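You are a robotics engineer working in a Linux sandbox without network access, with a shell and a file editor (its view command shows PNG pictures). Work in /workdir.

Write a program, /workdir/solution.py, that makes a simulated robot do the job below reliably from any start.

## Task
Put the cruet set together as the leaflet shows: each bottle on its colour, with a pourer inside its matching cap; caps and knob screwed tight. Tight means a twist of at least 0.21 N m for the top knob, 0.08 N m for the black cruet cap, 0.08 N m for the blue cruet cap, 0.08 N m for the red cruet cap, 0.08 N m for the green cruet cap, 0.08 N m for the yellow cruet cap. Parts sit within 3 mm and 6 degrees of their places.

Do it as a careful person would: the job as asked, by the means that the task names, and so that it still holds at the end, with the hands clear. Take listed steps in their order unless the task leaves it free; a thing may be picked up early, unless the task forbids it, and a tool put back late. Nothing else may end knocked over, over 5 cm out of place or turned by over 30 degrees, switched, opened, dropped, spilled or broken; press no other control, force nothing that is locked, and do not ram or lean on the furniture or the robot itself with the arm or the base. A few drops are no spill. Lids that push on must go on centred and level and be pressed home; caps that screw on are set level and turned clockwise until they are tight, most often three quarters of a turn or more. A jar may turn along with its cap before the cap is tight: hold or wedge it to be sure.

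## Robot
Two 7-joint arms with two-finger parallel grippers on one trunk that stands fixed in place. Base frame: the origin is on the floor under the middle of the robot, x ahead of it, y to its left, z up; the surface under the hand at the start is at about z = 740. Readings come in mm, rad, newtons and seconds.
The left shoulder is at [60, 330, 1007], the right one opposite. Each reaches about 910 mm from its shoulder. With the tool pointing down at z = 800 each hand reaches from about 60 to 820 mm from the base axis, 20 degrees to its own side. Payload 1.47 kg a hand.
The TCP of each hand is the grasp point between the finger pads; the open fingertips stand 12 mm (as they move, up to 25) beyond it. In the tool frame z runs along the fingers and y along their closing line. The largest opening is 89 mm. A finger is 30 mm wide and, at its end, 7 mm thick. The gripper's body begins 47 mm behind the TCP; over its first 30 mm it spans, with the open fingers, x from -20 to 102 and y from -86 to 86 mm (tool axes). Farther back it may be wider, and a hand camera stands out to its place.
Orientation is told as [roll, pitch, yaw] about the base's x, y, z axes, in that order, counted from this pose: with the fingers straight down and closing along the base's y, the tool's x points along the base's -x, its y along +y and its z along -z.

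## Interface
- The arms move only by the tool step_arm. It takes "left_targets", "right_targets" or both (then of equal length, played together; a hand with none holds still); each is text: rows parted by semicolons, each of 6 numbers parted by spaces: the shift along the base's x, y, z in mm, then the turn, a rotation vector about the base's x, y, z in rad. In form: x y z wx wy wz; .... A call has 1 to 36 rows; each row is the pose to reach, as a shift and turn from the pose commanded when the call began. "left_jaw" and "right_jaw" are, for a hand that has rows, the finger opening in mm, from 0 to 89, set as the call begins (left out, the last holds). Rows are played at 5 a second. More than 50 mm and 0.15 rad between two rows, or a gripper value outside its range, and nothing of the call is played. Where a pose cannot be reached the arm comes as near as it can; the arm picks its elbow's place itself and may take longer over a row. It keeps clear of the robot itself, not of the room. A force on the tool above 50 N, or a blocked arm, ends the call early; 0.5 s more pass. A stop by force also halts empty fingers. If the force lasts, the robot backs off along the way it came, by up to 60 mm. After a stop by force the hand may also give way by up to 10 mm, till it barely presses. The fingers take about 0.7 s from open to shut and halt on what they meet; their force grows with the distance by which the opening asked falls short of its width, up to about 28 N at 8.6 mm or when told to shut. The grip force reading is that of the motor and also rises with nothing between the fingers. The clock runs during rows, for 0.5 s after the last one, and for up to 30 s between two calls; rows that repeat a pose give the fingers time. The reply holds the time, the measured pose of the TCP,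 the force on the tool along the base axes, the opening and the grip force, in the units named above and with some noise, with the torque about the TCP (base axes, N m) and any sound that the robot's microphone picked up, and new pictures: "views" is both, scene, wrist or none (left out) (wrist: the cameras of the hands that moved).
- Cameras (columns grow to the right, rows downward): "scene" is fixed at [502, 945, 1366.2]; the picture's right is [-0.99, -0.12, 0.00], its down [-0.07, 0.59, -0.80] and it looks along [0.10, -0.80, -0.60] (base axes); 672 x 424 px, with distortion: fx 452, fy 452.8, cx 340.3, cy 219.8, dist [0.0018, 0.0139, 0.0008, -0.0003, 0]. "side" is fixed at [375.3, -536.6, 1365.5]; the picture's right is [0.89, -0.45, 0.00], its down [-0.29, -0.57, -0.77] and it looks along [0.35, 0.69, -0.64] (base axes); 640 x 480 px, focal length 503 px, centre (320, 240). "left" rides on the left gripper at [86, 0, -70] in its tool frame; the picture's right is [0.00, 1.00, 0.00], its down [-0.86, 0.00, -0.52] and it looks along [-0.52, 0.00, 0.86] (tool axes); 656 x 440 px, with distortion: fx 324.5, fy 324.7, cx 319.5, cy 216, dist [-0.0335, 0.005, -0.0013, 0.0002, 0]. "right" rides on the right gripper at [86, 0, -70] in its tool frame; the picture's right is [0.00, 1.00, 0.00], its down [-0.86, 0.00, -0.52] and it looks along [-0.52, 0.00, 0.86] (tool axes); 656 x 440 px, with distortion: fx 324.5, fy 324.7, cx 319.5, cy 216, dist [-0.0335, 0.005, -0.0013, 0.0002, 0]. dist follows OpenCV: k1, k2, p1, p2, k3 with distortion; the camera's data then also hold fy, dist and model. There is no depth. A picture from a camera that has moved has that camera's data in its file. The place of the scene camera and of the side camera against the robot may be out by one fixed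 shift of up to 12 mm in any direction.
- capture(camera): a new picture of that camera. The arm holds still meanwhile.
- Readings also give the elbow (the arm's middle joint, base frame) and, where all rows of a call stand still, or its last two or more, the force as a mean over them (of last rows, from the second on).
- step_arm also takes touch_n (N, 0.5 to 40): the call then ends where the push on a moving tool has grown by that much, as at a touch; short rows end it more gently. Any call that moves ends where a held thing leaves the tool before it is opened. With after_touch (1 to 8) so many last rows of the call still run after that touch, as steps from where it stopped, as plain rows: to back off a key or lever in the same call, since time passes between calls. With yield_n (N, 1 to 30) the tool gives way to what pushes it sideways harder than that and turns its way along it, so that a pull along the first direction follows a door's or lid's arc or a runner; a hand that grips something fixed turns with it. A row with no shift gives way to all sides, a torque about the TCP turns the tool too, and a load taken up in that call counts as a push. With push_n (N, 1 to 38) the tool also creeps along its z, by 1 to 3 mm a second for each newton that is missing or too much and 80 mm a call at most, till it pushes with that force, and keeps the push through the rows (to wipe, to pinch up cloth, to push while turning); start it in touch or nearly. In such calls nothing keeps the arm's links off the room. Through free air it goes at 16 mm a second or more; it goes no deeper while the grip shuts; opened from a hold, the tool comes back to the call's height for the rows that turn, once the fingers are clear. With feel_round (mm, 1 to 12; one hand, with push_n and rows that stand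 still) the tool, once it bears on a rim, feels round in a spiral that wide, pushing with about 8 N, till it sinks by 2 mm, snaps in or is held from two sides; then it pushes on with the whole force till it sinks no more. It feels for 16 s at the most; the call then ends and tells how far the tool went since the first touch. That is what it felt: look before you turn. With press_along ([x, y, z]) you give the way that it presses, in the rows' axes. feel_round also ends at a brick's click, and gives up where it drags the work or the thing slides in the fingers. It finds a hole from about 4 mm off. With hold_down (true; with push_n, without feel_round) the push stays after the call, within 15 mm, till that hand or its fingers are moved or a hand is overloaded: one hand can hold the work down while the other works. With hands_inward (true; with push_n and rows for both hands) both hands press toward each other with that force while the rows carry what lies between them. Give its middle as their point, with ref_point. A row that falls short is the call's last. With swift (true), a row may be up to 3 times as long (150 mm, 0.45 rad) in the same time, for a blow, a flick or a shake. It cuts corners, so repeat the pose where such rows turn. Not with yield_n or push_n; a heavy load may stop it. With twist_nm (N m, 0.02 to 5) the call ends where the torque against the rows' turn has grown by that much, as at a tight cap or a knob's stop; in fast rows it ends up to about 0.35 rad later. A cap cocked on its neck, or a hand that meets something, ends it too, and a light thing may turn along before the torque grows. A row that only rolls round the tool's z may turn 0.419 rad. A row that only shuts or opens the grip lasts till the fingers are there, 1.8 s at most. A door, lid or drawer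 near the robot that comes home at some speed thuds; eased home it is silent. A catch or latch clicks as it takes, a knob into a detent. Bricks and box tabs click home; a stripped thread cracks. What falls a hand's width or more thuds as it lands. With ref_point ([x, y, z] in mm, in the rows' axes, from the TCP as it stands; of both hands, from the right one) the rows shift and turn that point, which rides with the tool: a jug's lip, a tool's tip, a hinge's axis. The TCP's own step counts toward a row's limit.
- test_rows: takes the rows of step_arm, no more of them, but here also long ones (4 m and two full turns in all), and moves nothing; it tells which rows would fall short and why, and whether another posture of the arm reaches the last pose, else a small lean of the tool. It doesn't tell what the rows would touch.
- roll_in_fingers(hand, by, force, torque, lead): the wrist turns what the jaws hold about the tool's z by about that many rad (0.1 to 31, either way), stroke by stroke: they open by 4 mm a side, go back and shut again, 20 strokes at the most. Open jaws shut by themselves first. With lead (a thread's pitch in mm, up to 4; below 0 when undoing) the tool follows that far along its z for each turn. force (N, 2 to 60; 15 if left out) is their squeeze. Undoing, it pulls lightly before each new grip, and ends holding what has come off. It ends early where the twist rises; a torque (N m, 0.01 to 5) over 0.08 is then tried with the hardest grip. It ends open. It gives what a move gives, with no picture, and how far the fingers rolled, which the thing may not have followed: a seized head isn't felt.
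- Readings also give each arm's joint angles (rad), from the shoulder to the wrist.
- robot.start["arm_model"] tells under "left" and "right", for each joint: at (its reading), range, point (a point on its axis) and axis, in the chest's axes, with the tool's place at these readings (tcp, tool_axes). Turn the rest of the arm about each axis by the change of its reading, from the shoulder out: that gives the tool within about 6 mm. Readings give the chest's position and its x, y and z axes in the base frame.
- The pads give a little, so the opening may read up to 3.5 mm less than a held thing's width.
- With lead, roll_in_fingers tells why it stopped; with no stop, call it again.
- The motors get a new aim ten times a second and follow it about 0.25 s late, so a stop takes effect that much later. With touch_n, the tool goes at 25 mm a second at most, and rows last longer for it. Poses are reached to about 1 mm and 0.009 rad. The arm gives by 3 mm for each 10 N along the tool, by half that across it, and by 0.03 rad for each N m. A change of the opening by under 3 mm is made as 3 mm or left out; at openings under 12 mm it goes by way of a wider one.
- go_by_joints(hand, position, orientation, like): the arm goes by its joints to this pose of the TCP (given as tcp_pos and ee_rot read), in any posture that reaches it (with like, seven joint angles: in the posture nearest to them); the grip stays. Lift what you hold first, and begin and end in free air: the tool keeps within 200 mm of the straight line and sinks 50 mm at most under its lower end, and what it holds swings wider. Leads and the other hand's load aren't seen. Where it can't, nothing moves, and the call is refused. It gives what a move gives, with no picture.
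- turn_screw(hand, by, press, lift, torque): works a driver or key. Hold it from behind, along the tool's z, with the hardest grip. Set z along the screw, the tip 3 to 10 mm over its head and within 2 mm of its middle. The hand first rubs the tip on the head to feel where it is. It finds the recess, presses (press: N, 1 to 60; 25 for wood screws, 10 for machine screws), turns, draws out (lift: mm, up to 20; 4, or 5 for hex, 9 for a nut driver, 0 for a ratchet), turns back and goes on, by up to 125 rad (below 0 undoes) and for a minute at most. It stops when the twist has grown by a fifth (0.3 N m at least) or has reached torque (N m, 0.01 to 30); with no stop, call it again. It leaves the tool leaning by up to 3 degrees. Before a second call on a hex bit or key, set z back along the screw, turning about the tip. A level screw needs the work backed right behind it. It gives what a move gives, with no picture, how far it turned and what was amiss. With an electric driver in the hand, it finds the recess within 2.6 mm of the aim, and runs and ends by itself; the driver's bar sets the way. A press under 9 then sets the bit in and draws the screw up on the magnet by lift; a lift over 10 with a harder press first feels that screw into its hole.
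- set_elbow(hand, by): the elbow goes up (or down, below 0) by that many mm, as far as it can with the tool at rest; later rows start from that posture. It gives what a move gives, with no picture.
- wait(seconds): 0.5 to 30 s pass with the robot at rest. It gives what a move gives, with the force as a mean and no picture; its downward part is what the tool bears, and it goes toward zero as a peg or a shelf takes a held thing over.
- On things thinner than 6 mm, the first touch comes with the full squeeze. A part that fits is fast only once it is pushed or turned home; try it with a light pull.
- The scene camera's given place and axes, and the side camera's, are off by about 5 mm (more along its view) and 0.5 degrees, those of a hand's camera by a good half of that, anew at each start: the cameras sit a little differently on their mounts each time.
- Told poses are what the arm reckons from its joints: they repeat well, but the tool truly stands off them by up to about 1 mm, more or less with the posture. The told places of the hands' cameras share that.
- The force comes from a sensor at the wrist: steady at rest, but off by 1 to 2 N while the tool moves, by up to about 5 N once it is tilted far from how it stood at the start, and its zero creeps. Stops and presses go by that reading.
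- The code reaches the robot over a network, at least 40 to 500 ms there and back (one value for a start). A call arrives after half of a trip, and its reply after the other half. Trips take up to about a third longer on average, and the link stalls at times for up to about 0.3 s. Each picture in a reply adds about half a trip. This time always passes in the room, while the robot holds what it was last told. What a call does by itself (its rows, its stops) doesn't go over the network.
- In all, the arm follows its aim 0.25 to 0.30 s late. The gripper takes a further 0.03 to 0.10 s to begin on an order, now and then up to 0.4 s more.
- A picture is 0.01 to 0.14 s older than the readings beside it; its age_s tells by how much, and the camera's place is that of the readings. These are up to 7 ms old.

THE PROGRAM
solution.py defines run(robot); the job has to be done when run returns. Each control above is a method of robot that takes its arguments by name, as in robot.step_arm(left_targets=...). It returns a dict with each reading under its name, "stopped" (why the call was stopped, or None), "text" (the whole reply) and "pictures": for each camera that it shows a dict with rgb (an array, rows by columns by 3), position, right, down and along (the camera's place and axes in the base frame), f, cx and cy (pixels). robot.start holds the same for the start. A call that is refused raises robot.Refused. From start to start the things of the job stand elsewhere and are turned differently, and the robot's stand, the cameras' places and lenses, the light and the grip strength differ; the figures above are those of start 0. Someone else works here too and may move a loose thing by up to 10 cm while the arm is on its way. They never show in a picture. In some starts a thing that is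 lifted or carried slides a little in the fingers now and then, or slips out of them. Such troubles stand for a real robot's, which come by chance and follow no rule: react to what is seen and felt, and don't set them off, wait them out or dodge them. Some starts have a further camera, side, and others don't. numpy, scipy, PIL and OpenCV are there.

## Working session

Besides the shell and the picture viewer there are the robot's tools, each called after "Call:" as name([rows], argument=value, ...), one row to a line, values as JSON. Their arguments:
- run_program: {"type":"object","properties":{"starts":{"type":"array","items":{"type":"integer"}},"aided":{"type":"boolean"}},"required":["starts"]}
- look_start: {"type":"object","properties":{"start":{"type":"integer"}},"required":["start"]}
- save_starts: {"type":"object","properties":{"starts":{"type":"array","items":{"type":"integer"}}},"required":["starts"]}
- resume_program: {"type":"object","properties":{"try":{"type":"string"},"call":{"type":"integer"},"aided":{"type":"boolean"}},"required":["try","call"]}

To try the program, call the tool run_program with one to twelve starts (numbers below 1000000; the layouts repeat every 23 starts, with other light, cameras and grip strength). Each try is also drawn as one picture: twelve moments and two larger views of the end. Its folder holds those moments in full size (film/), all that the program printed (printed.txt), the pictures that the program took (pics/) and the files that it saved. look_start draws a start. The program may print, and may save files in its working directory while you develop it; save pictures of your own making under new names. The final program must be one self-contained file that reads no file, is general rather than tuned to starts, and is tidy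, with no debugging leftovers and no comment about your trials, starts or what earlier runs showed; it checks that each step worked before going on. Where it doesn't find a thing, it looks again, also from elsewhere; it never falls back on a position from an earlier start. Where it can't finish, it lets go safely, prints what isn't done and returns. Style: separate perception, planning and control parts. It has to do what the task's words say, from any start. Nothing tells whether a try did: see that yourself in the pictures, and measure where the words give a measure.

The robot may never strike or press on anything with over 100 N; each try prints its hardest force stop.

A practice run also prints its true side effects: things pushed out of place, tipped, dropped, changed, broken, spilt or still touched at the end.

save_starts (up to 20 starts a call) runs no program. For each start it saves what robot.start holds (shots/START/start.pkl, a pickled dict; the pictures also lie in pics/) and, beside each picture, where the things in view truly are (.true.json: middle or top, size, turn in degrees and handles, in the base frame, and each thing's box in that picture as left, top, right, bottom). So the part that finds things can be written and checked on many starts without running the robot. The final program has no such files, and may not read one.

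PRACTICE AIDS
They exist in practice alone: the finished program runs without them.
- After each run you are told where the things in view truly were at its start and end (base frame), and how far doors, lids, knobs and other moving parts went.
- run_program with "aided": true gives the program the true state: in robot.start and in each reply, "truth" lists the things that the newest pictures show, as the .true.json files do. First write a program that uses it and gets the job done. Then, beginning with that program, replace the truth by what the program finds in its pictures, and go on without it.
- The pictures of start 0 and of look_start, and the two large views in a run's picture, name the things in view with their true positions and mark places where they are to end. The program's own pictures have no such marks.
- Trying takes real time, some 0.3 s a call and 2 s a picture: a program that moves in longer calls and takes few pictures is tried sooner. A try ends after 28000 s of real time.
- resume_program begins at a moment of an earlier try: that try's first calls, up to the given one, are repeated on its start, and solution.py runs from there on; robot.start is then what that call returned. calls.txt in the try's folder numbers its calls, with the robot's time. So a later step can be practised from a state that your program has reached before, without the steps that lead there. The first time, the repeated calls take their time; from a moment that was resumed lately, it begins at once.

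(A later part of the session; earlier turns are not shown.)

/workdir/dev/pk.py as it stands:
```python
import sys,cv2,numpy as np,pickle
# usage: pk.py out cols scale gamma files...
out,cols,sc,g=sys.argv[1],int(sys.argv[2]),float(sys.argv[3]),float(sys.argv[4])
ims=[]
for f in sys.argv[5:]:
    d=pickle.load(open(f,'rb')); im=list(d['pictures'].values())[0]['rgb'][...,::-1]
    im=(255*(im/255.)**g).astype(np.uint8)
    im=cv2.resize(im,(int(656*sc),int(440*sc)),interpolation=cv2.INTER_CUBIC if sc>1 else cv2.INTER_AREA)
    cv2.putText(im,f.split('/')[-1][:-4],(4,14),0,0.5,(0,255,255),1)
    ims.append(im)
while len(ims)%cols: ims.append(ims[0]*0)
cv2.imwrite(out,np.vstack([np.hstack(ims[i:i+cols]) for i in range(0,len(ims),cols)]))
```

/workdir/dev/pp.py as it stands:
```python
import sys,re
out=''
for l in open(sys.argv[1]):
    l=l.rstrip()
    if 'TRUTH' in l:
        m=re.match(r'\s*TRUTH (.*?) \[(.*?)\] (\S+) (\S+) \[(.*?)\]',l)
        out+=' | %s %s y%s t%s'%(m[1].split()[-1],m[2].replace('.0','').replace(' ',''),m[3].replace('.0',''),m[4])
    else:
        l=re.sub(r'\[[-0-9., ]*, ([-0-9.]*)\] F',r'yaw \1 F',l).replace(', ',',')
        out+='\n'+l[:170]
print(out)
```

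```bash
cd /workdir; python3 dev/pp.py runs/013_start5/printed.txt
```

```text
 left 335.6 [591.7,204.4,938.2] yaw -1.003 F [0.9,0.1,0.2] T [0.0,0.13,0.0] w 38.1 0.1 q7 2.349
 left 337.2 [591.3,203.7,885.5] yaw -1.008 F [0.6,-0.1,0.4] T [0.02,0.09,0.01] w 38.1 0.0 q7 2.34
jaw left 338.2 [591.3,203.8,885.5] yaw -1.008 F [0.7,-0.4,0.6] T [0.04,0.12,0.01] w 30.5 22.8 q7 2.34
press left 339.6 [592.2,203.5,885.1] yaw -1.009 F [-1.2,0.1,7.7] T [0.0,0.23,0.0] w 30.5 22.5 q7 2.339
lean left 341.6 [592.9,206.5,885.5] yaw -1.012 F [-1.2,-3.1,7.2] T [-0.11,0.22,0.01] w 30.5 22.9 q7 2.321 | stand 606,260,815 y-14 t0 | guard 611,257,802 y57 t0 | cruet 592,205,805 y-177 t1 | cap 593,205,857 y155 t1
tight left 343.7 [593.0,207.2,885.1] yaw -1.208 F [-1.5,-1.7,7.4] T [-0.1,0.24,0.04] w 30.0 22.8 q7 2.142 | stand 606,260,815 y-14 t0 | cruet 592,206,805 y176 t1 | cap 593,206,857 y144 t1
tight left 345.8 [593.1,207.4,885.0] yaw -1.411 F [-1.7,-1.2,7.3] T [-0.09,0.26,0.04] w 30.0 23.2 q7 1.944 | stand 606,260,815 y-14 t0 | cruet 592,206,805 y164 t1 | cap 593,206,857 y133 t1
tight left 347.9 [593.4,207.8,885.1] yaw -1.606 F [-1.6,-1.3,7.0] T [-0.07,0.25,0.05] w 30.0 22.7 q7 1.756 | stand 606,260,815 y-14 t0 | cruet 592,206,805 y155 t1 | cap 593,207,857 y122 t1
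lean left 349.9 [593.5,208.5,885.2] yaw -1.608 F [-2.1,-3.3,7.4] T [-0.09,0.23,0.05] w 30.0 23.3 q7 1.749 | stand 606,260,815 y-14 t0 | guard 611,258,802 y58 t0 | cruet 592,206,805 y155 t1 | cap 593,207,857 y122 t1
tight left 352.0 [594.0,210.0,885.4] yaw -1.809 F [-1.8,-2.1,7.3] T [-0.01,0.24,0.04] w 30.0 23.3 q7 1.548 | stand 606,260,815 y-14 t0 | cruet 592,207,805 y147 t2 | cap 593,209,857 y111 t2
tight left 354.1 [594.5,210.9,885.7] yaw -2.009 F [-0.4,-1.0,7.1] T [0.01,0.14,0.03] w 30.5 23.1 q7 1.356 | stand 606,260,815 y-14 t0 | cruet 592,207,805 y135 t3 | cap 594,209,857 y99 t3
tight left 356.3 [595.1,210.7,885.4] yaw -2.208 F [0.2,-1.9,6.1] T [-0.12,0.09,0.04] w 30.5 23.2 q7 1.164 | stand 606,260,815 y-14 t0 | cruet 592,207,805 y124 t3 | cap 594,209,857 y88 t3
lean left 358.0 [595.2,211.2,885.4] yaw -2.21 F [-0.1,-3.4,6.6] T [-0.16,0.08,0.03] w 30.5 23.0 q7 1.161 | stand 606,260,815 y-14 t0 | guard 611,258,802 y57 t0 | cruet 592,207,805 y124 t3 | cap 594,209,857 y88 t3
tight left 360.1 [596.1,211.6,885.5] yaw -2.412 F [1.0,-2.5,6.1] T [-0.22,-0.02,0.03] w 30.5 22.8 q7 0.965 | stand 606,260,815 y-14 t0 | cruet 593,207,806 y113 t4 | cap 595,210,857 y77 t4
tight left 362.2 [595.7,211.4,885.3] yaw -2.608 F [1.9,-2.3,5.3] T [-0.12,-0.11,0.06] w 30.5 23.2 q7 0.778 | stand 606,260,815 y-14 t0 | cruet 592,207,806 y102 t4 | cap 595,210,857 y66 t4
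tight left 364.4 [595.8,210.9,885.3] yaw -2.805 F [1.6,-3.7,5.7] T [-0.33,-0.08,0.05] w 30.5 22.7 q7 0.581 | stand 606,260,815 y-14 t0 | cruet 592,207,805 y91 t4 | cap 595,209,857 y55 t4
lean left 366.1 [595.7,210.9,885.3] yaw -2.81 F [1.0,-4.9,5.6] T [-0.36,0.04,0.04] w 30.5 22.9 q7 0.578 | stand 606,260,815 y-14 t0 | guard 611,258,802 y58 t0 | cruet 592,207,805 y90 t4 | cap 595,209,857 y54 t4
tight left 368.2 [594.9,210.8,885.4] yaw -3.007 F [-1.9,-5.9,6.6] T [-0.13,-0.08,0.15] w 30.5 22.7 q7 0.391 | stand 606,261,815 y-14 t0 | cruet 592,208,805 y79 t3 | cap 594,210,857 y43 t3
tight left 370.3 [594.4,210.9,885.3] yaw 3.072 F [-1.5,-6.2,6.3] T [0.11,-0.07,0.11] w 30.5 23.0 q7 0.201 | stand 606,262,815 y-15 t0 | cruet 592,209,805 y67 t3 | cap 594,210,857 y31 t3
tight left 372.4 [594.5,210.9,885.2] yaw 2.877 F [-1.3,-5.0,6.6] T [-0.16,0.0,0.11] w 30.5 22.8 q7 0.005 | stand 606,262,815 y-15 t0 | cruet 592,209,805 y56 t3 | cap 594,210,857 y20 t2
lean left 374.1 [594.7,211.0,885.2] yaw 2.875 F [-2.8,-6.6,7.1] T [-0.15,0.02,0.13] w 30.5 23.6 q7 0.005 | stand 606,262,815 y-15 t0 | guard 611,260,802 y57 t0 | cruet 592,209,805 y56 t2 | cap 594,210,857 y20 t2
tight left 376.3 [594.4,211.9,885.0] yaw 2.675 F [-4.1,-6.4,7.6] T [-0.14,0.03,0.17] w 30.5 22.6 q7 -0.185 | stand 606,263,815 y-15 t0 | cruet 592,210,805 y45 t2 | cap 593,211,857 y9 t2
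tight left 378.4 [594.6,213.0,885.1] yaw 2.473 F [-2.0,-5.1,7.6] T [-0.35,0.27,0.06] w 30.5 23.2 q7 -0.386 | stand 606,264,815 y-15 t0 | cruet 592,210,805 y33 t3 | cap 593,212,857 y-3 t3
tight left 380.5 [594.6,213.2,885.1] yaw 2.274 F [-1.7,-4.4,7.8] T [-0.26,0.3,0.04] w 30.5 22.8 q7 -0.578 | stand 606,264,815 y-15 t0 | cruet 592,211,805 y22 t3 | cap 593,212,857 y-14 t3
lean left 382.2 [594.9,214.0,885.2] yaw 2.272 F [-1.9,-5.7,7.8] T [-0.36,0.38,0.02] w 30.5 22.5 q7 -0.585 | stand 606,264,815 y-15 t0 | guard 611,261,802 y57 t0 | cruet 592,211,805 y22 t3 | cap 594,213,857 y-14 t3
tight left 384.3 [594.7,214.8,885.3] yaw 2.072 F [-3.4,-5.1,8.5] T [-0.31,0.58,0.09] w 30.5 23.2 q7 -0.773 | stand 606,264,815 y-15 t0 | cruet 592,211,805 y10 t4 | cap 594,214,857 y-26 t4
tight left 386.4 [595.5,214.8,885.4] yaw 1.87 F [-2.8,-4.2,8.2] T [-0.22,0.42,0.06] w 30.5 22.4 q7 -0.963 | stand 606,264,815 y-15 t0 | cruet 592,211,806 y-1 t4 | cap 594,214,857 y-37 t4
tight left 388.5 [595.9,215.9,885.2] yaw 1.67 F [-1.1,-3.3,7.8] T [-0.13,0.36,0.02] w 30.5 23.1 q7 -1.157 | stand 606,264,815 y-15 t0 | cruet 592,211,806 y-13 t5 | cap 595,215,858 y-49 t5
jaw left 390.1 [595.9,215.6,885.3] yaw 1.67 F [0.5,-0.1,0.2] T [0.03,0.1,0.01] w 38.4 0.1 q7 -1.157
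 left 391.1 [594.9,220.0,940.1] yaw 1.679 F [0.6,-0.2,-0.3] T [0.05,0.1,0.01] w 38.4 0.1 q7 -1.173 | stand 606,264,815 y-15 t0 | cruet 589,208,804 y-14 t0 | cap 589,208,856 y-50 t0
```

View /workdir/tmp/scenes_a.png

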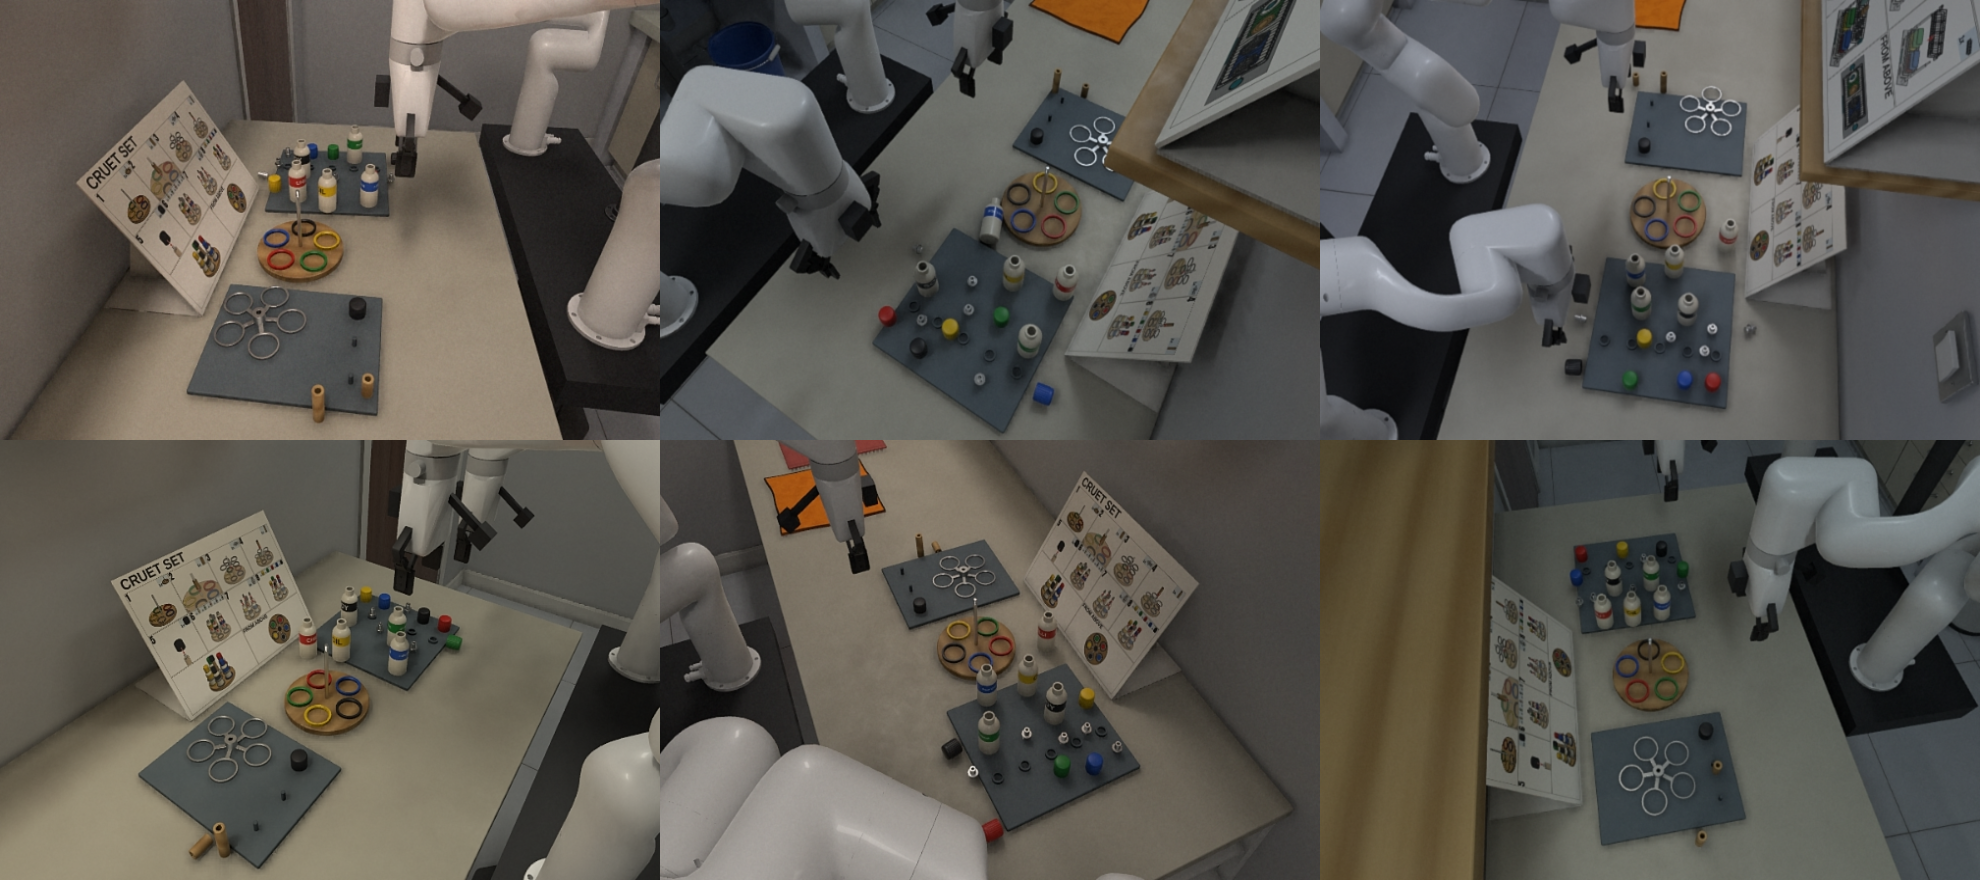

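```bash
cd /workdir && python3 dev/pk.py tmp/a.png 2 1.0 0.8 runs/004_start0/cap_own89.pkl runs/004_start0/cap_own0.pkl runs/004_start0/cap_s1.pkl runs/004_start0/cap_s3.pkl runs/005_start0/cap_pourer_pre.pkl runs/005_start0/cap_guard_held.pkl
```

```text
(no output)
```

View /workdir/tmp/a.png

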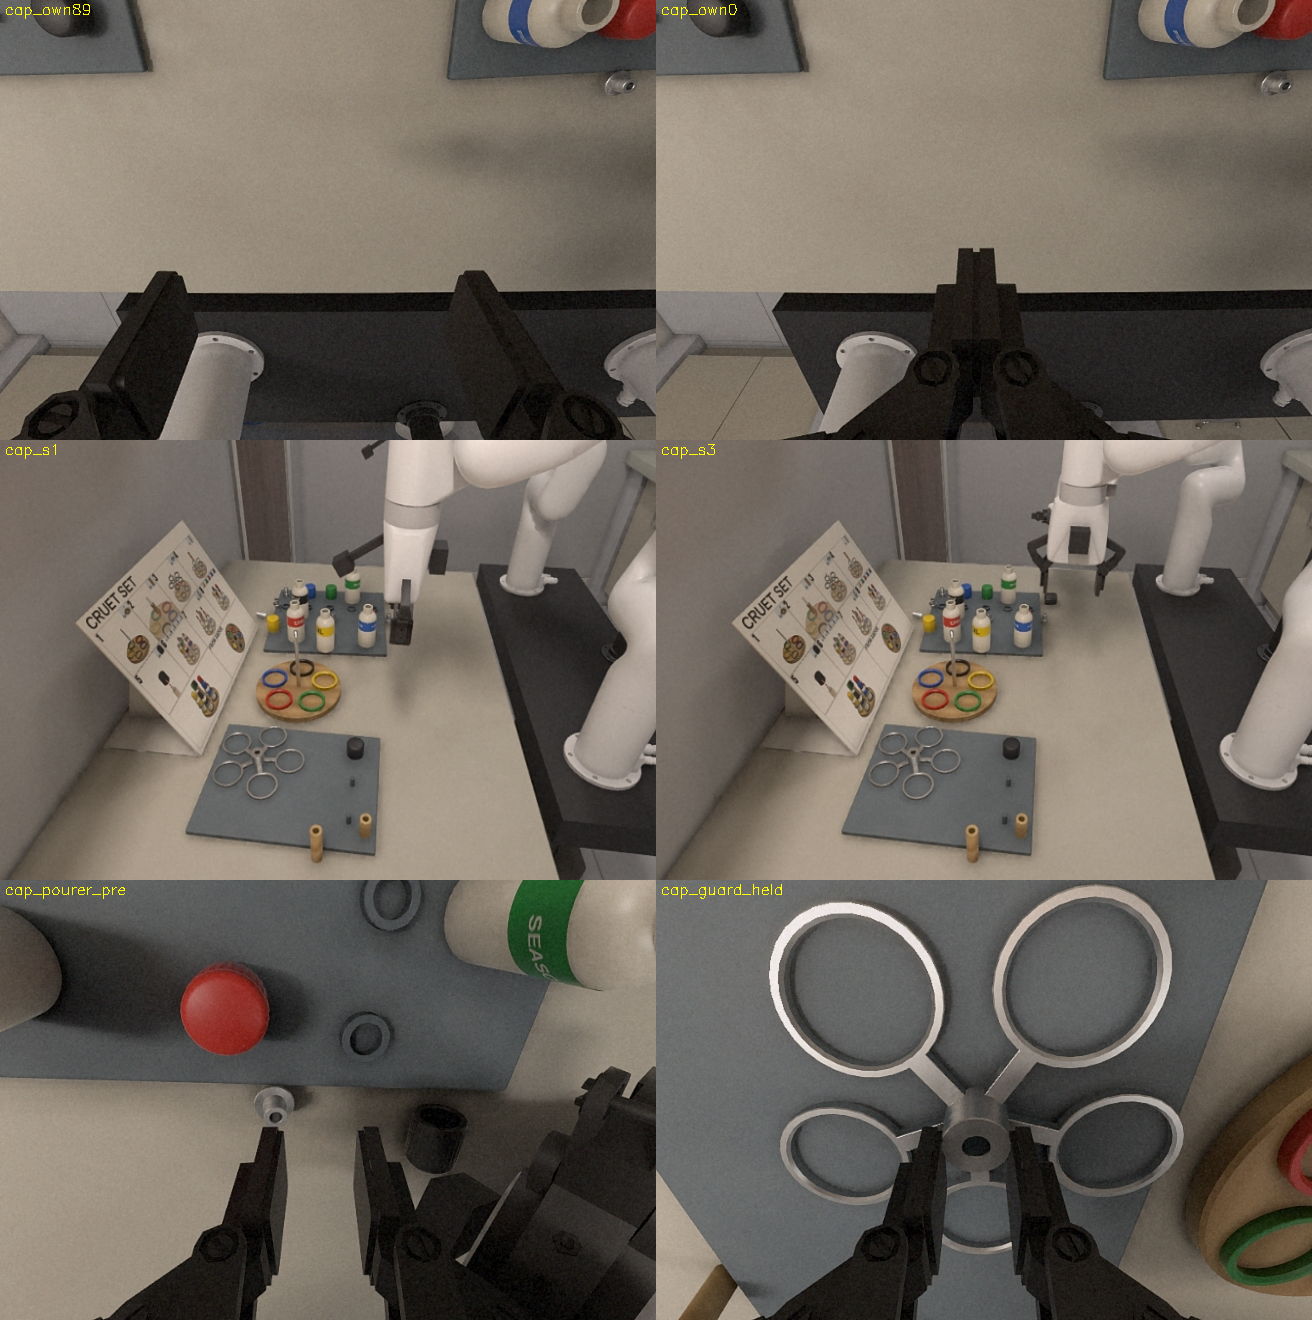

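```bash
mkdir -p /workdir/src /workdir/data && cd /workdir && cat > dev/c1.py <<'E'
import numpy as np, pickle, time
from scipy.spatial.transform import Rotation as Rot
D=np.radians
def tool(az,tilt):
    a=np.array([np.cos(az),np.sin(az),0]); up=np.array([0,0,1.])
    z=a*np.sin(tilt)-up*np.cos(tilt); x=a*np.cos(tilt)+up*np.sin(tilt)
    return np.c_[x,np.cross(z,x),z]
class Arm:
    def __init__(s,robot,h):
        s.r=robot; s.h=h; s.sh=np.array([60,330 if h=='left' else -330,1007.])
    def read(s,l):
        h=s.h; s.l=l; s.p=np.array(l[h+'_tcp_pos'],float); s.Q=Rot.from_euler('xyz',l[h+'_ee_rot']).as_matrix()@np.diag([-1.,1,-1]); s.w=l[h+'_width']; s.q=l[h+'_joint angles']; s.F=np.array(l[h+'_force']); s.T=np.array(l[h+'_wrist_torque'])
    def home(s):
        s.read(s.r.go_by_joints(hand=s.h,position=[430,s.sh[1],980],orientation=[0,0,3.14159],like=[0,0,0,2,0,1.3,0])); s.cp,s.cQ=s.p,s.Q; s.v=np.r_[s.p,0,0]
    def go(s,*wps,step=40,turn=0.14,jaw=None,hold=1,tag='',**kw):
        rows=[]; v=s.v
        for w in wps:
            w=np.array([a if b is None else b for a,b in zip(v,w)],float)
            n=max(1,int(np.ceil(max(np.linalg.norm((w-v)[:3])/step,np.linalg.norm((w-v)[3:])/turn))))
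            rows+=[v+(w-v)*i/n for i in range(1,n+1)]; v=w
        rows+=[v]*hold
        while rows:
            a={s.h+'_targets':'; '.join(' '.join('%.4f'%x for x in np.r_[v[:3]-s.cp,Rot.from_matrix(tool(*v[3:])@s.cQ.T).as_rotvec()]) for v in rows[:36])}
            if jaw is not None: a[s.h+'_jaw']=jaw
            l=s.r.step_arm(**a,**kw); s.read(l); s.v=rows[:36][-1]; s.cp,s.cQ=s.v[:3],tool(*s.v[3:]); rows=rows[36:]
            extra=[x for x in l['text'].split('\n') if not x.startswith(('t:','left_','right_','chest'))]
            print(tag,s.h,l['t'],s.p.tolist(),l[s.h+'_ee_rot'],'F',s.F.tolist(),'T',s.T.tolist(),'w',s.w,'q',np.round(s.q,2).tolist(),extra or '')
            if l['stopped'] or 'push_n' in kw or 'out of reach' in l['text']:
                s.cp,s.cQ=s.p,s.Q; y=s.Q[:,1]; az=np.arctan2(y[0],-y[1]); rad=np.arctan2(*(s.p-s.sh)[1::-1]); az=rad+(az-rad+np.pi)%(2*np.pi)-np.pi
                s.v=np.r_[s.p,az,np.arctan2(s.Q[2,0],-s.Q[2,2])]; break
        return l
    def rad(s,x,y): return np.arctan2(y-s.sh[1],x-s.sh[0])
    def shot(s,name):
        r=s.r.capture(camera=s.h); d=dict(r['pictures'][s.h]); d.update(name=name,hand=s.h,tcp=s.p,axes=s.Q,width=s.w,truth=r.get('truth'),q=s.q); SHOTS.append(d); return d
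    def cam(s,x,y,z,tilt,az=None,**kw):
        az=s.rad(x,y) if az is None else az
        return s.go((*(np.array([x,y,z])-tool(az,tilt)@[86,0,-70]),az,tilt),**kw)
SHOTS=[]
def truth(robot,cam='scene',show=None):
    r=robot.capture(camera=cam); T={}
    for t in r['truth']:
        T.setdefault(t['name'],[]).append(t)
        if show and any(k in t['name'] for k in show): print('   TRUTH',t['name'],t['centre'],t['yaw'],t['tilt'],t['foot_top_z'])
    return T
E
cat > dev/e10.py <<'E'
def run(robot):
    L,R=Arm(robot,'left'),Arm(robot,'right'); L.home(); R.home()
    for a in (L,R):
        a.go((400,a.sh[1],930,0,D(25)),jaw=0); a.shot('f0'); a.go([None]*5,jaw=89,hold=3); a.shot('f89')
    R.go((330,-520,950,R.rad(330,-520),0))
    for x,y,t in ((480,600,40),(670,600,36),(670,380,36),(480,380,40),(480,160,40),(670,160,36)):
        L.cam(x,y,1040,D(t)); L.shot('s')
    L.cam(450,250,1100,D(60)); L.cam(450,250,1150,D(110)); L.shot('up'); L.cam(450,250,1000,D(110)); L.shot('up')
    L.go((330,520,950,L.rad(330,520),0))
    for x,y,t in ((480,-240,40),(670,-240,36),(670,-40,36),(480,-40,40)):
        R.cam(x,y,1040,D(t)); R.shot('s')
    pickle.dump(SHOTS,open('shots.pkl','wb'))
E
cat dev/c1.py dev/e10.py > solution.py
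```

```text
(no output)
```

Call:
run_program(starts=[0,1,2,3], aided=true)

```text
start 0: the program ran to its end; ended at 54 s after 37 calls; force stops 0; side effects: none; picture: runs/014_start0/film.png
truly, at the start (base frame, mm): cruet stand middle [645.0, 214.0, 815.0], turned 3.0 degrees; short sleeve middle [483.0, 530.0, 768.0], turned -117.0 degrees; long sleeve middle [553.0, 571.0, 773.0], turned -62.0 degrees; ring guard middle [678.0, 412.0, 760.0], turned -87.0 degrees; black banded cruet middle [690.0, -69.0, 798.0], turned -43.0 degrees; pourer middle [456.0, -80.0, 753.0], turned -46.0 degrees; blue banded cruet middle [509.0, 32.0, 798.0], turned -87.0 degrees; pourer middle [748.0, -162.0, 763.0], turned -131.0 degrees; red banded cruet middle [683.0, 34.0, 798.0], turned 61.0 degrees; pourer middle [601.0, -48.0, 763.0], turned -7.0 degrees; green banded cruet middle [560.0, -164.0, 798.0], turned -109.0 degrees; pourer middle [797.0, -61.0, 750.0], turned 154.0 degrees; yellow banded cruet middle [606.0, 63.0, 798.0], turned -41.0 degrees; pourer middle [762.0, -102.0, 763.0], turned -141.0 degrees; top knob middle [510.0, 375.0, 763.0], turned 90.0 degrees; black cruet cap middle [441.0, -179.0, 755.0], turned -83.0 degrees
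truly, at the end (base frame, mm): cruet stand middle [566.0, 199.0, 815.0], turned 2.0 degrees; short sleeve middle [483.0, 530.0, 768.0], turned -117.0 degrees; long sleeve middle [553.0, 571.0, 773.0], turned -62.0 degrees; ring guard middle [678.0, 412.0, 760.0], turned -87.0 degrees; black banded cruet middle [690.0, -69.0, 798.0], turned -43.0 degrees; pourer middle [456.0, -80.0, 753.0], turned -46.0 degrees; blue banded cruet middle [509.0, 32.0, 798.0], turned -87.0 degrees; pourer middle [748.0, -162.0, 763.0], turned -131.0 degrees; red banded cruet middle [683.0, 34.0, 798.0], turned 61.0 degrees; pourer middle [601.0, -48.0, 763.0], turned -7.0 degrees; green banded cruet middle [560.0, -164.0, 798.0], turned -109.0 degrees; pourer middle [797.0, -61.0, 750.0], turned 154.0 degrees; yellow banded cruet middle [606.0, 63.0, 798.0], turned -41.0 degrees; pourer middle [762.0, -102.0, 763.0], turned -141.0 degrees; top knob middle [510.0, 375.0, 763.0], turned 90.0 degrees; black cruet cap middle [441.0, -179.0, 755.0], turned -83.0 degrees
0.0] T [0.0, 0.01, 0.02] w 88.9 q [-0.12, -0.48, 0.05, 2.95, 0.2, -0.04, -0.15] ["left joints allow a turn about the tool's z of: [4.014, -4.014]"]
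 left 30.8 [460.8, 167.1, 931.1] [0.002, 0.702, 2.752] F [-0.3, -0.3, -0.1] T [0.01, -0.01, 0.04] w 88.9 q [0.38, -0.35, 0.05, 2.85, 0.21, -0.06, -0.16] ["left joints allow a turn about the tool's z of: [4.014, -4.189]"]
 left 33.1 [642.4, 168.1, 932.3] [0.002, 0.63, 2.868] F [-0.2, -0.2, -0.2] T [0.0, -0.01, 0.03] w 88.9 q [0.26, 0.19, 0.01, 2.2, 0.01, 0.12, -0.01] ["left joints allow a turn about the tool's z of: [3.84, -3.84]"]
 left 35.6 [466.7, 246.3, 990.4] [0.002, 1.048, 2.934] F [0.0, -0.3, -0.1] T [-0.01, 0.02, 0.05] w 88.9 q [0.24, -0.48, -0.03, 3.04, 0.03, -0.46, -0.04] ["left joints allow a turn about the tool's z of: [4.712, -4.712]"]
 left 39.1 [542.9, 230.9, 1093.5] [-3.14, 1.223, -0.203] F [-0.3, -0.4, -0.2] T [-0.1, 0.04, 0.07] w 88.9 q [-0.94, 0.99, 1.34, 2.64, -0.27, -1.64, -0.94] ["left joints allow a turn about the tool's z of: [2.094, -5.061]"]
 left 41.2 [543.1, 230.4, 942.6] [-3.138, 1.223, -0.201] F [-0.3, -0.3, 0.0] T [-0.1, 0.07, 0.07] w 88.9 q [-0.91, 1.62, 1.03, 2.5, -0.84, -1.57, -1.29] ["left joints allow a turn about the tool's z of: [1.745, -4.538]"]
 left 43.3 [493.0, 299.2, 944.0] [0.054, 1.477, -3.105] F [-0.5, -0.4, -0.3] T [-0.05, 0.0, 0.07] w 88.9 q [-1.23, 2.05, 1.48, 2.9, -0.15, -1.66, -2.0] ['left hand out of reach, approached as far as the arm can: row 4 (row 4: joint 2, 6 at its end (1 is at the shoulder); short by 12.0 mm and 0.07 rad)', "left joints allow a turn about the tool's z of: [1.047, -5.061]"]
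 right 45.9 [460.1, -244.7, 931.2] [-0.002, 0.697, -2.937] F [-0.1, 0.1, 0.3] T [-0.01, 0.01, 0.0] w 88.9 q [0.2, -0.45, 0.01, 2.92, 0.02, -0.03, -0.01] ["right joints allow a turn about the tool's z of: [4.014, -4.014]"]
 right 48.1 [642.8, -244.8, 932.2] [0.002, 0.628, -2.999] F [-0.2, -0.1, 0.3] T [0.01, 0.0, 0.0] w 88.9 q [0.15, 0.15, -0.0, 2.26, -0.01, 0.11, 0.01] ["right joints allow a turn about the tool's z of: [3.84, -3.84]"]
 right 50.7 [645.0, -52.5, 933.1] [0.003, 0.627, -2.702] F [-0.3, 0.2, 0.3] T [-0.04, 0.0, -0.04] w 88.9 q [0.36, 0.31, 0.08, 2.02, -0.11, 0.18, 0.09] ["right joints allow a turn about the tool's z of: [3.84, -3.84]"]
 right 53.1 [463.3, -53.2, 931.6] [-0.004, 0.698, -2.539] F [-0.3, 0.2, 0.4] T [-0.04, 0.02, -0.04] w 88.9 q [0.54, -0.14, 0.12, 2.66, 0.3, -0.07, -0.24] ["right joints allow a turn about the tool's z of: [4.189, -4.189]"]

start 1: the program ran to its end; ended at 60 s after 37 calls; force stops 0; side effects: none; picture: runs/014_start1/film.png
truly, at the start (base frame, mm): cruet stand middle [609.0, 264.0, 815.0], turned -88.0 degrees; short sleeve middle [547.0, 625.0, 758.0], turned -65.0 degrees; long sleeve middle [477.0, 590.0, 783.0], turned -110.0 degrees; ring guard middle [649.0, 495.0, 760.0], turned -90.0 degrees; black banded cruet middle [497.0, -22.0, 798.0], turned -99.0 degrees; pourer middle [528.0, -86.0, 763.0], turned 171.0 degrees; blue banded cruet middle [533.0, 174.0, 761.0], turned -157.0 degrees; pourer middle [571.0, 32.0, 763.0], turned -5.0 degrees; red banded cruet middle [739.0, 116.0, 798.0], turned 103.0 degrees; pourer middle [683.0, -118.0, 763.0], turned -179.0 degrees; green banded cruet middle [731.0, -19.0, 798.0], turned 73.0 degrees; pourer middle [429.0, 36.0, 750.0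], turned 99.0 degrees; yellow banded cruet middle [641.0, 79.0, 798.0], turned 145.0 degrees; pourer middle [596.0, -21.0, 763.0], turned -54.0 degrees; top knob middle [510.0, 425.0, 763.0], turned 90.0 degrees; black cruet cap middle [555.0, -133.0, 766.0], turned 90.0 degrees
truly, at the end (base frame, mm): cruet stand middle [609.0, 264.0, 815.0], turned -88.0 degrees; short sleeve middle [547.0, 625.0, 758.0], turned -65.0 degrees; long sleeve middle [477.0, 590.0, 783.0], turned -110.0 degrees; ring guard middle [649.0, 495.0, 760.0], turned -90.0 degrees; black banded cruet middle [497.0, -22.0, 798.0], turned -99.0 degrees; pourer middle [528.0, -86.0, 763.0], turned 171.0 degrees; blue banded cruet middle [533.0, 174.0, 761.0], turned -157.0 degrees; pourer middle [571.0, 32.0, 763.0], turned -5.0 degrees; red banded cruet middle [739.0, 116.0, 798.0], turned 103.0 degrees; pourer middle [683.0, -118.0, 763.0], turned -179.0 degrees; green banded cruet middle [731.0, -19.0, 798.0], turned 73.0 degrees; pourer middle [429.0, 36.0, 750.0], turned 99.0 degrees; yellow banded cruet middle [641.0, 79.0, 798.0], turned 145.0 degrees; pourer middle [596.0, -21.0, 763.0], turned -54.0 degrees; top knob middle [510.0, 425.0, 763.0], turned 90.0 degrees; black cruet cap middle [555.0, -133.0, 766.0], turned 90.0 degrees
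 0.2, 0.2] T [-0.03, -0.11, -0.04] w 88.9 q [-0.13, -0.48, 0.05, 2.95, 0.18, -0.02, -0.13] ["left joints allow a turn about the tool's z of: [4.014, -4.014]"]
 left 34.4 [460.5, 167.4, 931.3] [0.002, 0.693, 2.756] F [-0.5, 0.7, 0.0] T [-0.08, -0.06, -0.06] w 88.9 q [0.37, -0.35, 0.06, 2.84, 0.19, -0.05, -0.14] ["left joints allow a turn about the tool's z of: [4.014, -4.014]"]
 left 37.0 [642.9, 167.2, 932.3] [0.005, 0.626, 2.873] F [-0.6, 0.6, 0.2] T [-0.05, -0.07, -0.03] w 88.9 q [0.27, 0.19, 0.0, 2.19, 0.02, 0.13, -0.02] ["left joints allow a turn about the tool's z of: [3.84, -3.84]"]
 left 39.9 [466.9, 246.3, 990.3] [0.0, 1.051, 2.935] F [-0.9, 0.8, 0.1] T [-0.07, -0.07, -0.09] w 88.9 q [0.21, -0.48, -0.01, 3.04, 0.0, -0.47, -0.01] ["left joints allow a turn about the tool's z of: [4.712, -4.712]"]
 left 43.4 [543.3, 230.7, 1093.4] [-3.136, 1.216, -0.201] F [-1.6, 2.3, 0.6] T [0.12, 0.13, -0.3] w 88.9 q [-0.93, 1.0, 1.33, 2.64, -0.28, -1.64, -0.95] ["left joints allow a turn about the tool's z of: [2.094, -5.061]"]
 left 45.8 [543.0, 230.4, 942.4] [-3.136, 1.222, -0.199] F [-1.2, 2.1, 0.6] T [0.12, 0.12, -0.28] w 88.9 q [-0.9, 1.62, 1.02, 2.5, -0.84, -1.58, -1.29] ["left joints allow a turn about the tool's z of: [1.745, -4.712]"]
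 left 48.2 [493.9, 299.2, 944.3] [0.031, 1.479, -3.129] F [-1.5, 1.3, 0.5] T [-0.02, 0.02, -0.22] w 88.9 q [-1.23, 2.05, 1.48, 2.89, -0.15, -1.65, -2.01] ['left hand out of reach, approached as far as the arm can: row 4 (row 4: joint 2, 6 at its end (1 is at the shoulder); short by 12.0 mm and 0.07 rad)', "left joints allow a turn about the tool's z of: [1.047, -5.061]"]
 right 50.9 [459.3, -244.3, 931.9] [0.003, 0.691, -2.931] F [0.1, 0.1, 0.1] T [0.0, 0.0, -0.1] w 88.9 q [0.2, -0.46, 0.01, 2.92, 0.0, -0.02, 0.0] ["right joints allow a turn about the tool's z of: [4.014, -4.014]"]
 right 53.5 [641.8, -244.5, 933.0] [0.002, 0.625, -2.993] F [0.4, 0.2, 0.3] T [0.0, 0.05, -0.09] w 88.9 q [0.16, 0.14, -0.01, 2.26, -0.0, 0.11, 0.0] ["right joints allow a turn about the tool's z of: [3.84, -3.84]"]
 right 56.3 [644.4, -51.6, 933.1] [0.004, 0.621, -2.7] F [0.1, 0.3, 0.2] T [-0.04, 0.0, -0.11] w 88.9 q [0.36, 0.31, 0.08, 2.02, -0.11, 0.19, 0.09] ["right joints allow a turn about the tool's z of: [3.84, -3.84]"]
 right 58.9 [462.1, -52.3, 931.8] [0.003, 0.696, -2.538] F [-0.2, 0.5, 0.2] T [-0.06, -0.01, -0.15] w 88.9 q [0.49, -0.15, 0.16, 2.66, 0.24, -0.07, -0.18] ["right joints allow a turn about the tool's z of: [4.014, -4.189]"]

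start 2: the program ran to its end; ended at 47 s after 37 calls; force stops 0; side effects: none; picture: runs/014_start2/film.png
truly, at the start (base frame, mm): cruet stand middle [593.0, 252.0, 815.0], turned -93.0 degrees; short sleeve middle [455.0, 640.0, 758.0], turned -13.0 degrees; long sleeve middle [534.0, 625.0, 773.0], turned 49.0 degrees; ring guard middle [667.0, 568.0, 760.0], turned 180.0 degrees; black banded cruet middle [665.0, 5.0, 798.0], turned -90.0 degrees; pourer middle [805.0, -3.0, 750.0], turned -69.0 degrees; blue banded cruet middle [542.0, 76.0, 798.0], turned 77.0 degrees; pourer middle [434.0, -30.0, 750.0], turned 146.0 degrees; red banded cruet middle [739.0, 191.0, 788.0], turned -148.0 degrees; pourer middle [636.0, -48.0, 763.0], turned -34.0 degrees; green banded cruet middle [565.0, 5.0, 798.0], turned -90.0 degrees; pourer middle [722.0, -19.0, 763.0], turned -59.0 degrees; yellow banded cruet middle [624.0, 108.0, 798.0], turned -58.0 degrees; pourer middle [710.0, -67.0, 763.0], turned 92.0 degrees; top knob middle [510.0, 425.0, 763.0], turned 90.0 degrees; black cruet cap middle [441.0, -135.0, 755.0], turned 96.0 degrees
truly, at the end (base frame, mm): cruet stand middle [593.0, 252.0, 815.0], turned -93.0 degrees; short sleeve middle [455.0, 640.0, 758.0], turned -13.0 degrees; long sleeve middle [534.0, 625.0, 773.0], turned 49.0 degrees; ring guard middle [667.0, 568.0, 760.0], turned 180.0 degrees; black banded cruet middle [665.0, 5.0, 798.0], turned -90.0 degrees; pourer middle [805.0, -3.0, 750.0], turned -69.0 degrees; blue banded cruet middle [542.0, 76.0, 798.0], turned 77.0 degrees; pourer middle [434.0, -30.0, 750.0], turned 146.0 degrees; red banded cruet middle [739.0, 191.0, 788.0], turned -148.0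 degrees; pourer middle [636.0, -48.0, 763.0], turned -34.0 degrees; green banded cruet middle [565.0, 5.0, 798.0], turned -90.0 degrees; pourer middle [722.0, -19.0, 763.0], turned -59.0 degrees; yellow banded cruet middle [624.0, 108.0, 798.0], turned -58.0 degrees; pourer middle [710.0, -67.0, 763.0], turned 92.0 degrees; top knob middle [510.0, 425.0, 763.0], turned 90.0 degrees; black cruet cap middle [441.0, -135.0, 755.0], turned 96.0 degrees
696, -3.023] F [0.4, 0.3, 0.0] T [-0.02, 0.04, -0.02] w 88.4 q [-0.14, -0.47, 0.09, 2.94, 0.23, -0.03, -0.16] ["left joints allow a turn about the tool's z of: [4.014, -4.014]"]
 left 28.1 [461.3, 167.6, 930.3] [0.003, 0.696, 2.761] F [0.2, 0.0, 0.0] T [0.01, 0.02, -0.02] w 88.4 q [0.37, -0.34, 0.08, 2.84, 0.24, -0.06, -0.18] ["left joints allow a turn about the tool's z of: [4.014, -4.014]"]
 left 30.0 [643.0, 167.7, 931.6] [0.0, 0.63, 2.868] F [0.3, 0.1, 0.1] T [0.0, 0.03, -0.04] w 88.4 q [0.17, 0.2, 0.09, 2.2, -0.07, 0.12, 0.05] ["left joints allow a turn about the tool's z of: [3.84, -3.84]"]
 left 32.1 [467.3, 245.8, 989.5] [0.0, 1.049, 2.939] F [0.3, 0.2, 0.0] T [0.01, 0.02, -0.03] w 88.4 q [0.08, -0.48, 0.07, 3.04, -0.15, -0.48, 0.13] ["left joints allow a turn about the tool's z of: [4.712, -4.712]"]
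 left 35.2 [543.3, 231.1, 1092.9] [3.133, 1.222, -0.211] F [0.1, 0.6, 0.0] T [0.0, 0.01, -0.1] w 88.4 q [-0.94, 1.01, 1.34, 2.64, -0.28, -1.64, -0.96] ["left joints allow a turn about the tool's z of: [2.094, -5.061]"]
 left 37.0 [542.9, 230.8, 942.2] [3.135, 1.224, -0.21] F [0.4, 0.3, 0.3] T [-0.01, 0.03, -0.05] w 88.4 q [-0.91, 1.63, 1.03, 2.5, -0.84, -1.57, -1.29] ["left joints allow a turn about the tool's z of: [1.745, -4.538]"]
 left 38.5 [493.9, 299.7, 943.8] [0.0, 1.473, 3.126] F [0.4, 0.3, 0.0] T [-0.02, 0.0, -0.04] w 88.4 q [-1.23, 2.05, 1.48, 2.89, -0.14, -1.66, -2.01] ['left hand out of reach, approached as far as the arm can: row 4 (row 4: joint 2, 6 at its end (1 is at the shoulder); short by 12.0 mm and 0.07 rad)', "left joints allow a turn about the tool's z of: [1.047, -5.061]"]
 right 40.9 [459.6, -243.6, 931.0] [0.001, 0.691, -2.935] F [0.2, -0.2, 0.9] T [0.0, 0.08, 0.04] w 88.7 q [0.19, -0.45, 0.03, 2.92, 0.01, -0.02, 0.01] ["right joints allow a turn about the tool's z of: [4.014, -4.014]"]
 right 42.9 [642.9, -243.2, 932.6] [0.004, 0.623, -3.002] F [0.5, -0.3, 0.8] T [0.01, 0.1, 0.03] w 88.7 q [0.16, 0.15, -0.01, 2.25, -0.04, 0.12, 0.04] ["right joints allow a turn about the tool's z of: [3.84, -4.014]"]
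 right 45.0 [645.0, -51.3, 933.4] [0.004, 0.623, -2.7] F [0.1, 0.0, 0.8] T [-0.05, 0.06, 0.01] w 88.7 q [0.35, 0.32, 0.09, 2.02, -0.12, 0.19, 0.1] ["right joints allow a turn about the tool's z of: [3.84, -3.84]"]
 right 46.9 [462.6, -51.8, 931.3] [0.003, 0.702, -2.543] F [0.1, 0.2, 0.6] T [-0.08, 0.02, 0.0] w 88.7 q [0.48, -0.14, 0.16, 2.66, 0.17, -0.08, -0.13] ["right joints allow a turn about the tool's z of: [4.014, -4.189]"]

start 3: the program ran to its end; ended at 49 s after 37 calls; force stops 0; side effects: none; picture: runs/014_start3/film.png
truly, at the start (base frame, mm): cruet stand middle [591.0, 204.0, 815.0], turned -91.0 degrees; short sleeve middle [563.0, 588.0, 749.0], turned -1.0 degrees; long sleeve middle [529.0, 570.0, 773.0], turned 149.0 degrees; ring guard middle [667.0, 408.0, 760.0], turned -6.0 degrees; black banded cruet middle [713.0, -63.0, 798.0], turned -23.0 degrees; pourer middle [696.0, -8.0, 763.0], turned -139.0 degrees; blue banded cruet middle [515.0, 30.0, 798.0], turned -90.0 degrees; pourer middle [517.0, -53.0, 763.0], turned 90.0 degrees; red banded cruet middle [726.0, 95.0, 788.0], turned -91.0 degrees; pourer middle [609.0, -196.0, 763.0], turned -4.0 degrees; green banded cruet middle [568.0, -55.0, 798.0], turned 108.0 degrees; pourer middle [675.0, -120.0, 763.0], turned -90.0 degrees; yellow banded cruet middle [649.0, 66.0, 798.0], turned -1.0 degrees; pourer middle [623.0, -73.0, 763.0], turned 85.0 degrees; top knob middle [533.0, 372.0, 763.0], turned -172.0 degrees; black cruet cap middle [555.0, -183.0, 766.0], turned 90.0 degrees
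truly, at the end (base frame, mm): cruet stand middle [591.0, 204.0, 815.0], turned -91.0 degrees; short sleeve middle [563.0, 588.0, 749.0], turned -1.0 degrees; long sleeve middle [529.0, 570.0, 773.0], turned 149.0 degrees; ring guard middle [667.0, 408.0, 760.0], turned -6.0 degrees; black banded cruet middle [713.0, -63.0, 798.0], turned -23.0 degrees; pourer middle [696.0, -8.0, 763.0], turned -139.0 degrees; blue banded cruet middle [515.0, 30.0, 798.0], turned -90.0 degrees; pourer middle [517.0, -53.0, 763.0], turned 90.0 degrees; red banded cruet middle [726.0, 95.0, 788.0], turned -91.0 degrees; pourer middle [609.0, -196.0, 763.0], turned -4.0 degrees; green banded cruet middle [568.0, -55.0, 798.0], turned 108.0 degrees; pourer middle [675.0, -120.0, 763.0], turned -90.0 degrees; yellow banded cruet middle [649.0, 66.0, 798.0], turned -1.0 degrees; pourer middle [623.0, -73.0, 763.0], turned 85.0 degrees; top knob middle [533.0, 372.0, 763.0], turned -172.0 degrees; black cruet cap middle [555.0, -183.0, 766.0], turned 90.0 degrees
-0.4, -0.2] T [0.05, -0.06, 0.02] w 88.9 q [-0.13, -0.48, 0.06, 2.95, 0.16, -0.03, -0.11] ["left joints allow a turn about the tool's z of: [4.014, -4.014]"]
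 left 29.2 [461.5, 167.5, 931.4] [0.0, 0.695, 2.758] F [-0.6, -0.5, 0.2] T [0.08, -0.12, 0.05] w 88.9 q [0.36, -0.35, 0.07, 2.84, 0.17, -0.05, -0.13] ["left joints allow a turn about the tool's z of: [4.014, -4.014]"]
 left 31.3 [643.1, 167.7, 932.7] [0.004, 0.629, 2.871] F [-0.5, -0.4, 0.2] T [0.06, -0.1, 0.02] w 88.9 q [0.17, 0.19, 0.1, 2.19, -0.07, 0.13, 0.05] ["left joints allow a turn about the tool's z of: [3.84, -3.84]"]
 left 33.5 [467.4, 246.8, 990.3] [0.009, 1.044, 2.948] F [-0.2, -0.5, 0.7] T [0.09, 0.0, 0.04] w 88.9 q [0.16, -0.49, 0.01, 3.04, -0.07, -0.46, 0.06] ["left joints allow a turn about the tool's z of: [4.712, -4.712]"]
 left 36.7 [543.7, 231.3, 1093.6] [3.142, 1.224, -0.201] F [0.3, 0.7, 1.6] T [0.17, 0.07, -0.11] w 88.9 q [-0.94, 1.01, 1.34, 2.64, -0.27, -1.64, -0.96] ["left joints allow a turn about the tool's z of: [2.269, -5.061]"]
 left 38.5 [543.6, 231.4, 942.6] [-3.14, 1.223, -0.197] F [0.3, 0.5, 1.7] T [0.17, 0.12, -0.11] w 88.9 q [-0.91, 1.63, 1.03, 2.5, -0.84, -1.58, -1.29] ["left joints allow a turn about the tool's z of: [1.745, -4.712]"]
 left 40.1 [494.5, 299.8, 944.8] [0.044, 1.473, -3.117] F [0.2, 0.1, 0.9] T [0.08, 0.04, -0.05] w 88.9 q [-1.23, 2.05, 1.49, 2.89, -0.13, -1.65, -2.01] ['left hand out of reach, approached as far as the arm can: row 4 (row 4: joint 2, 6 at its end (1 is at the shoulder); short by 12.0 mm and 0.07 rad)', "left joints allow a turn about the tool's z of: [1.047, -5.061]"]
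 right 42.6 [459.9, -243.9, 930.8] [0.009, 0.694, -2.922] F [0.2, -0.1, -0.2] T [0.02, -0.01, 0.02] w 88.9 q [0.2, -0.45, 0.02, 2.92, 0.03, -0.03, -0.02] ["right joints allow a turn about the tool's z of: [4.014, -4.014]"]
 right 44.6 [642.6, -244.3, 932.7] [0.0, 0.626, -2.992] F [0.2, 0.0, -0.6] T [0.01, -0.04, 0.01] w 88.9 q [0.15, 0.15, -0.0, 2.26, 0.01, 0.11, -0.01] ["right joints allow a turn about the tool's z of: [3.84, -3.84]"]
 right 46.8 [644.9, -52.0, 932.4] [0.007, 0.627, -2.695] F [0.1, -0.3, -0.2] T [0.04, -0.03, 0.02] w 88.9 q [0.37, 0.32, 0.07, 2.02, -0.1, 0.18, 0.08] ["right joints allow a turn about the tool's z of: [3.84, -3.84]"]
 right 48.8 [462.5, -52.3, 930.7] [0.0, 0.698, -2.539] F [-0.1, -0.2, -0.3] T [0.05, -0.06, 0.01] w 88.9 q [0.49, -0.14, 0.18, 2.66, 0.32, -0.07, -0.25] ["right joints allow a turn about the tool's z of: [4.189, -4.189]"]
```

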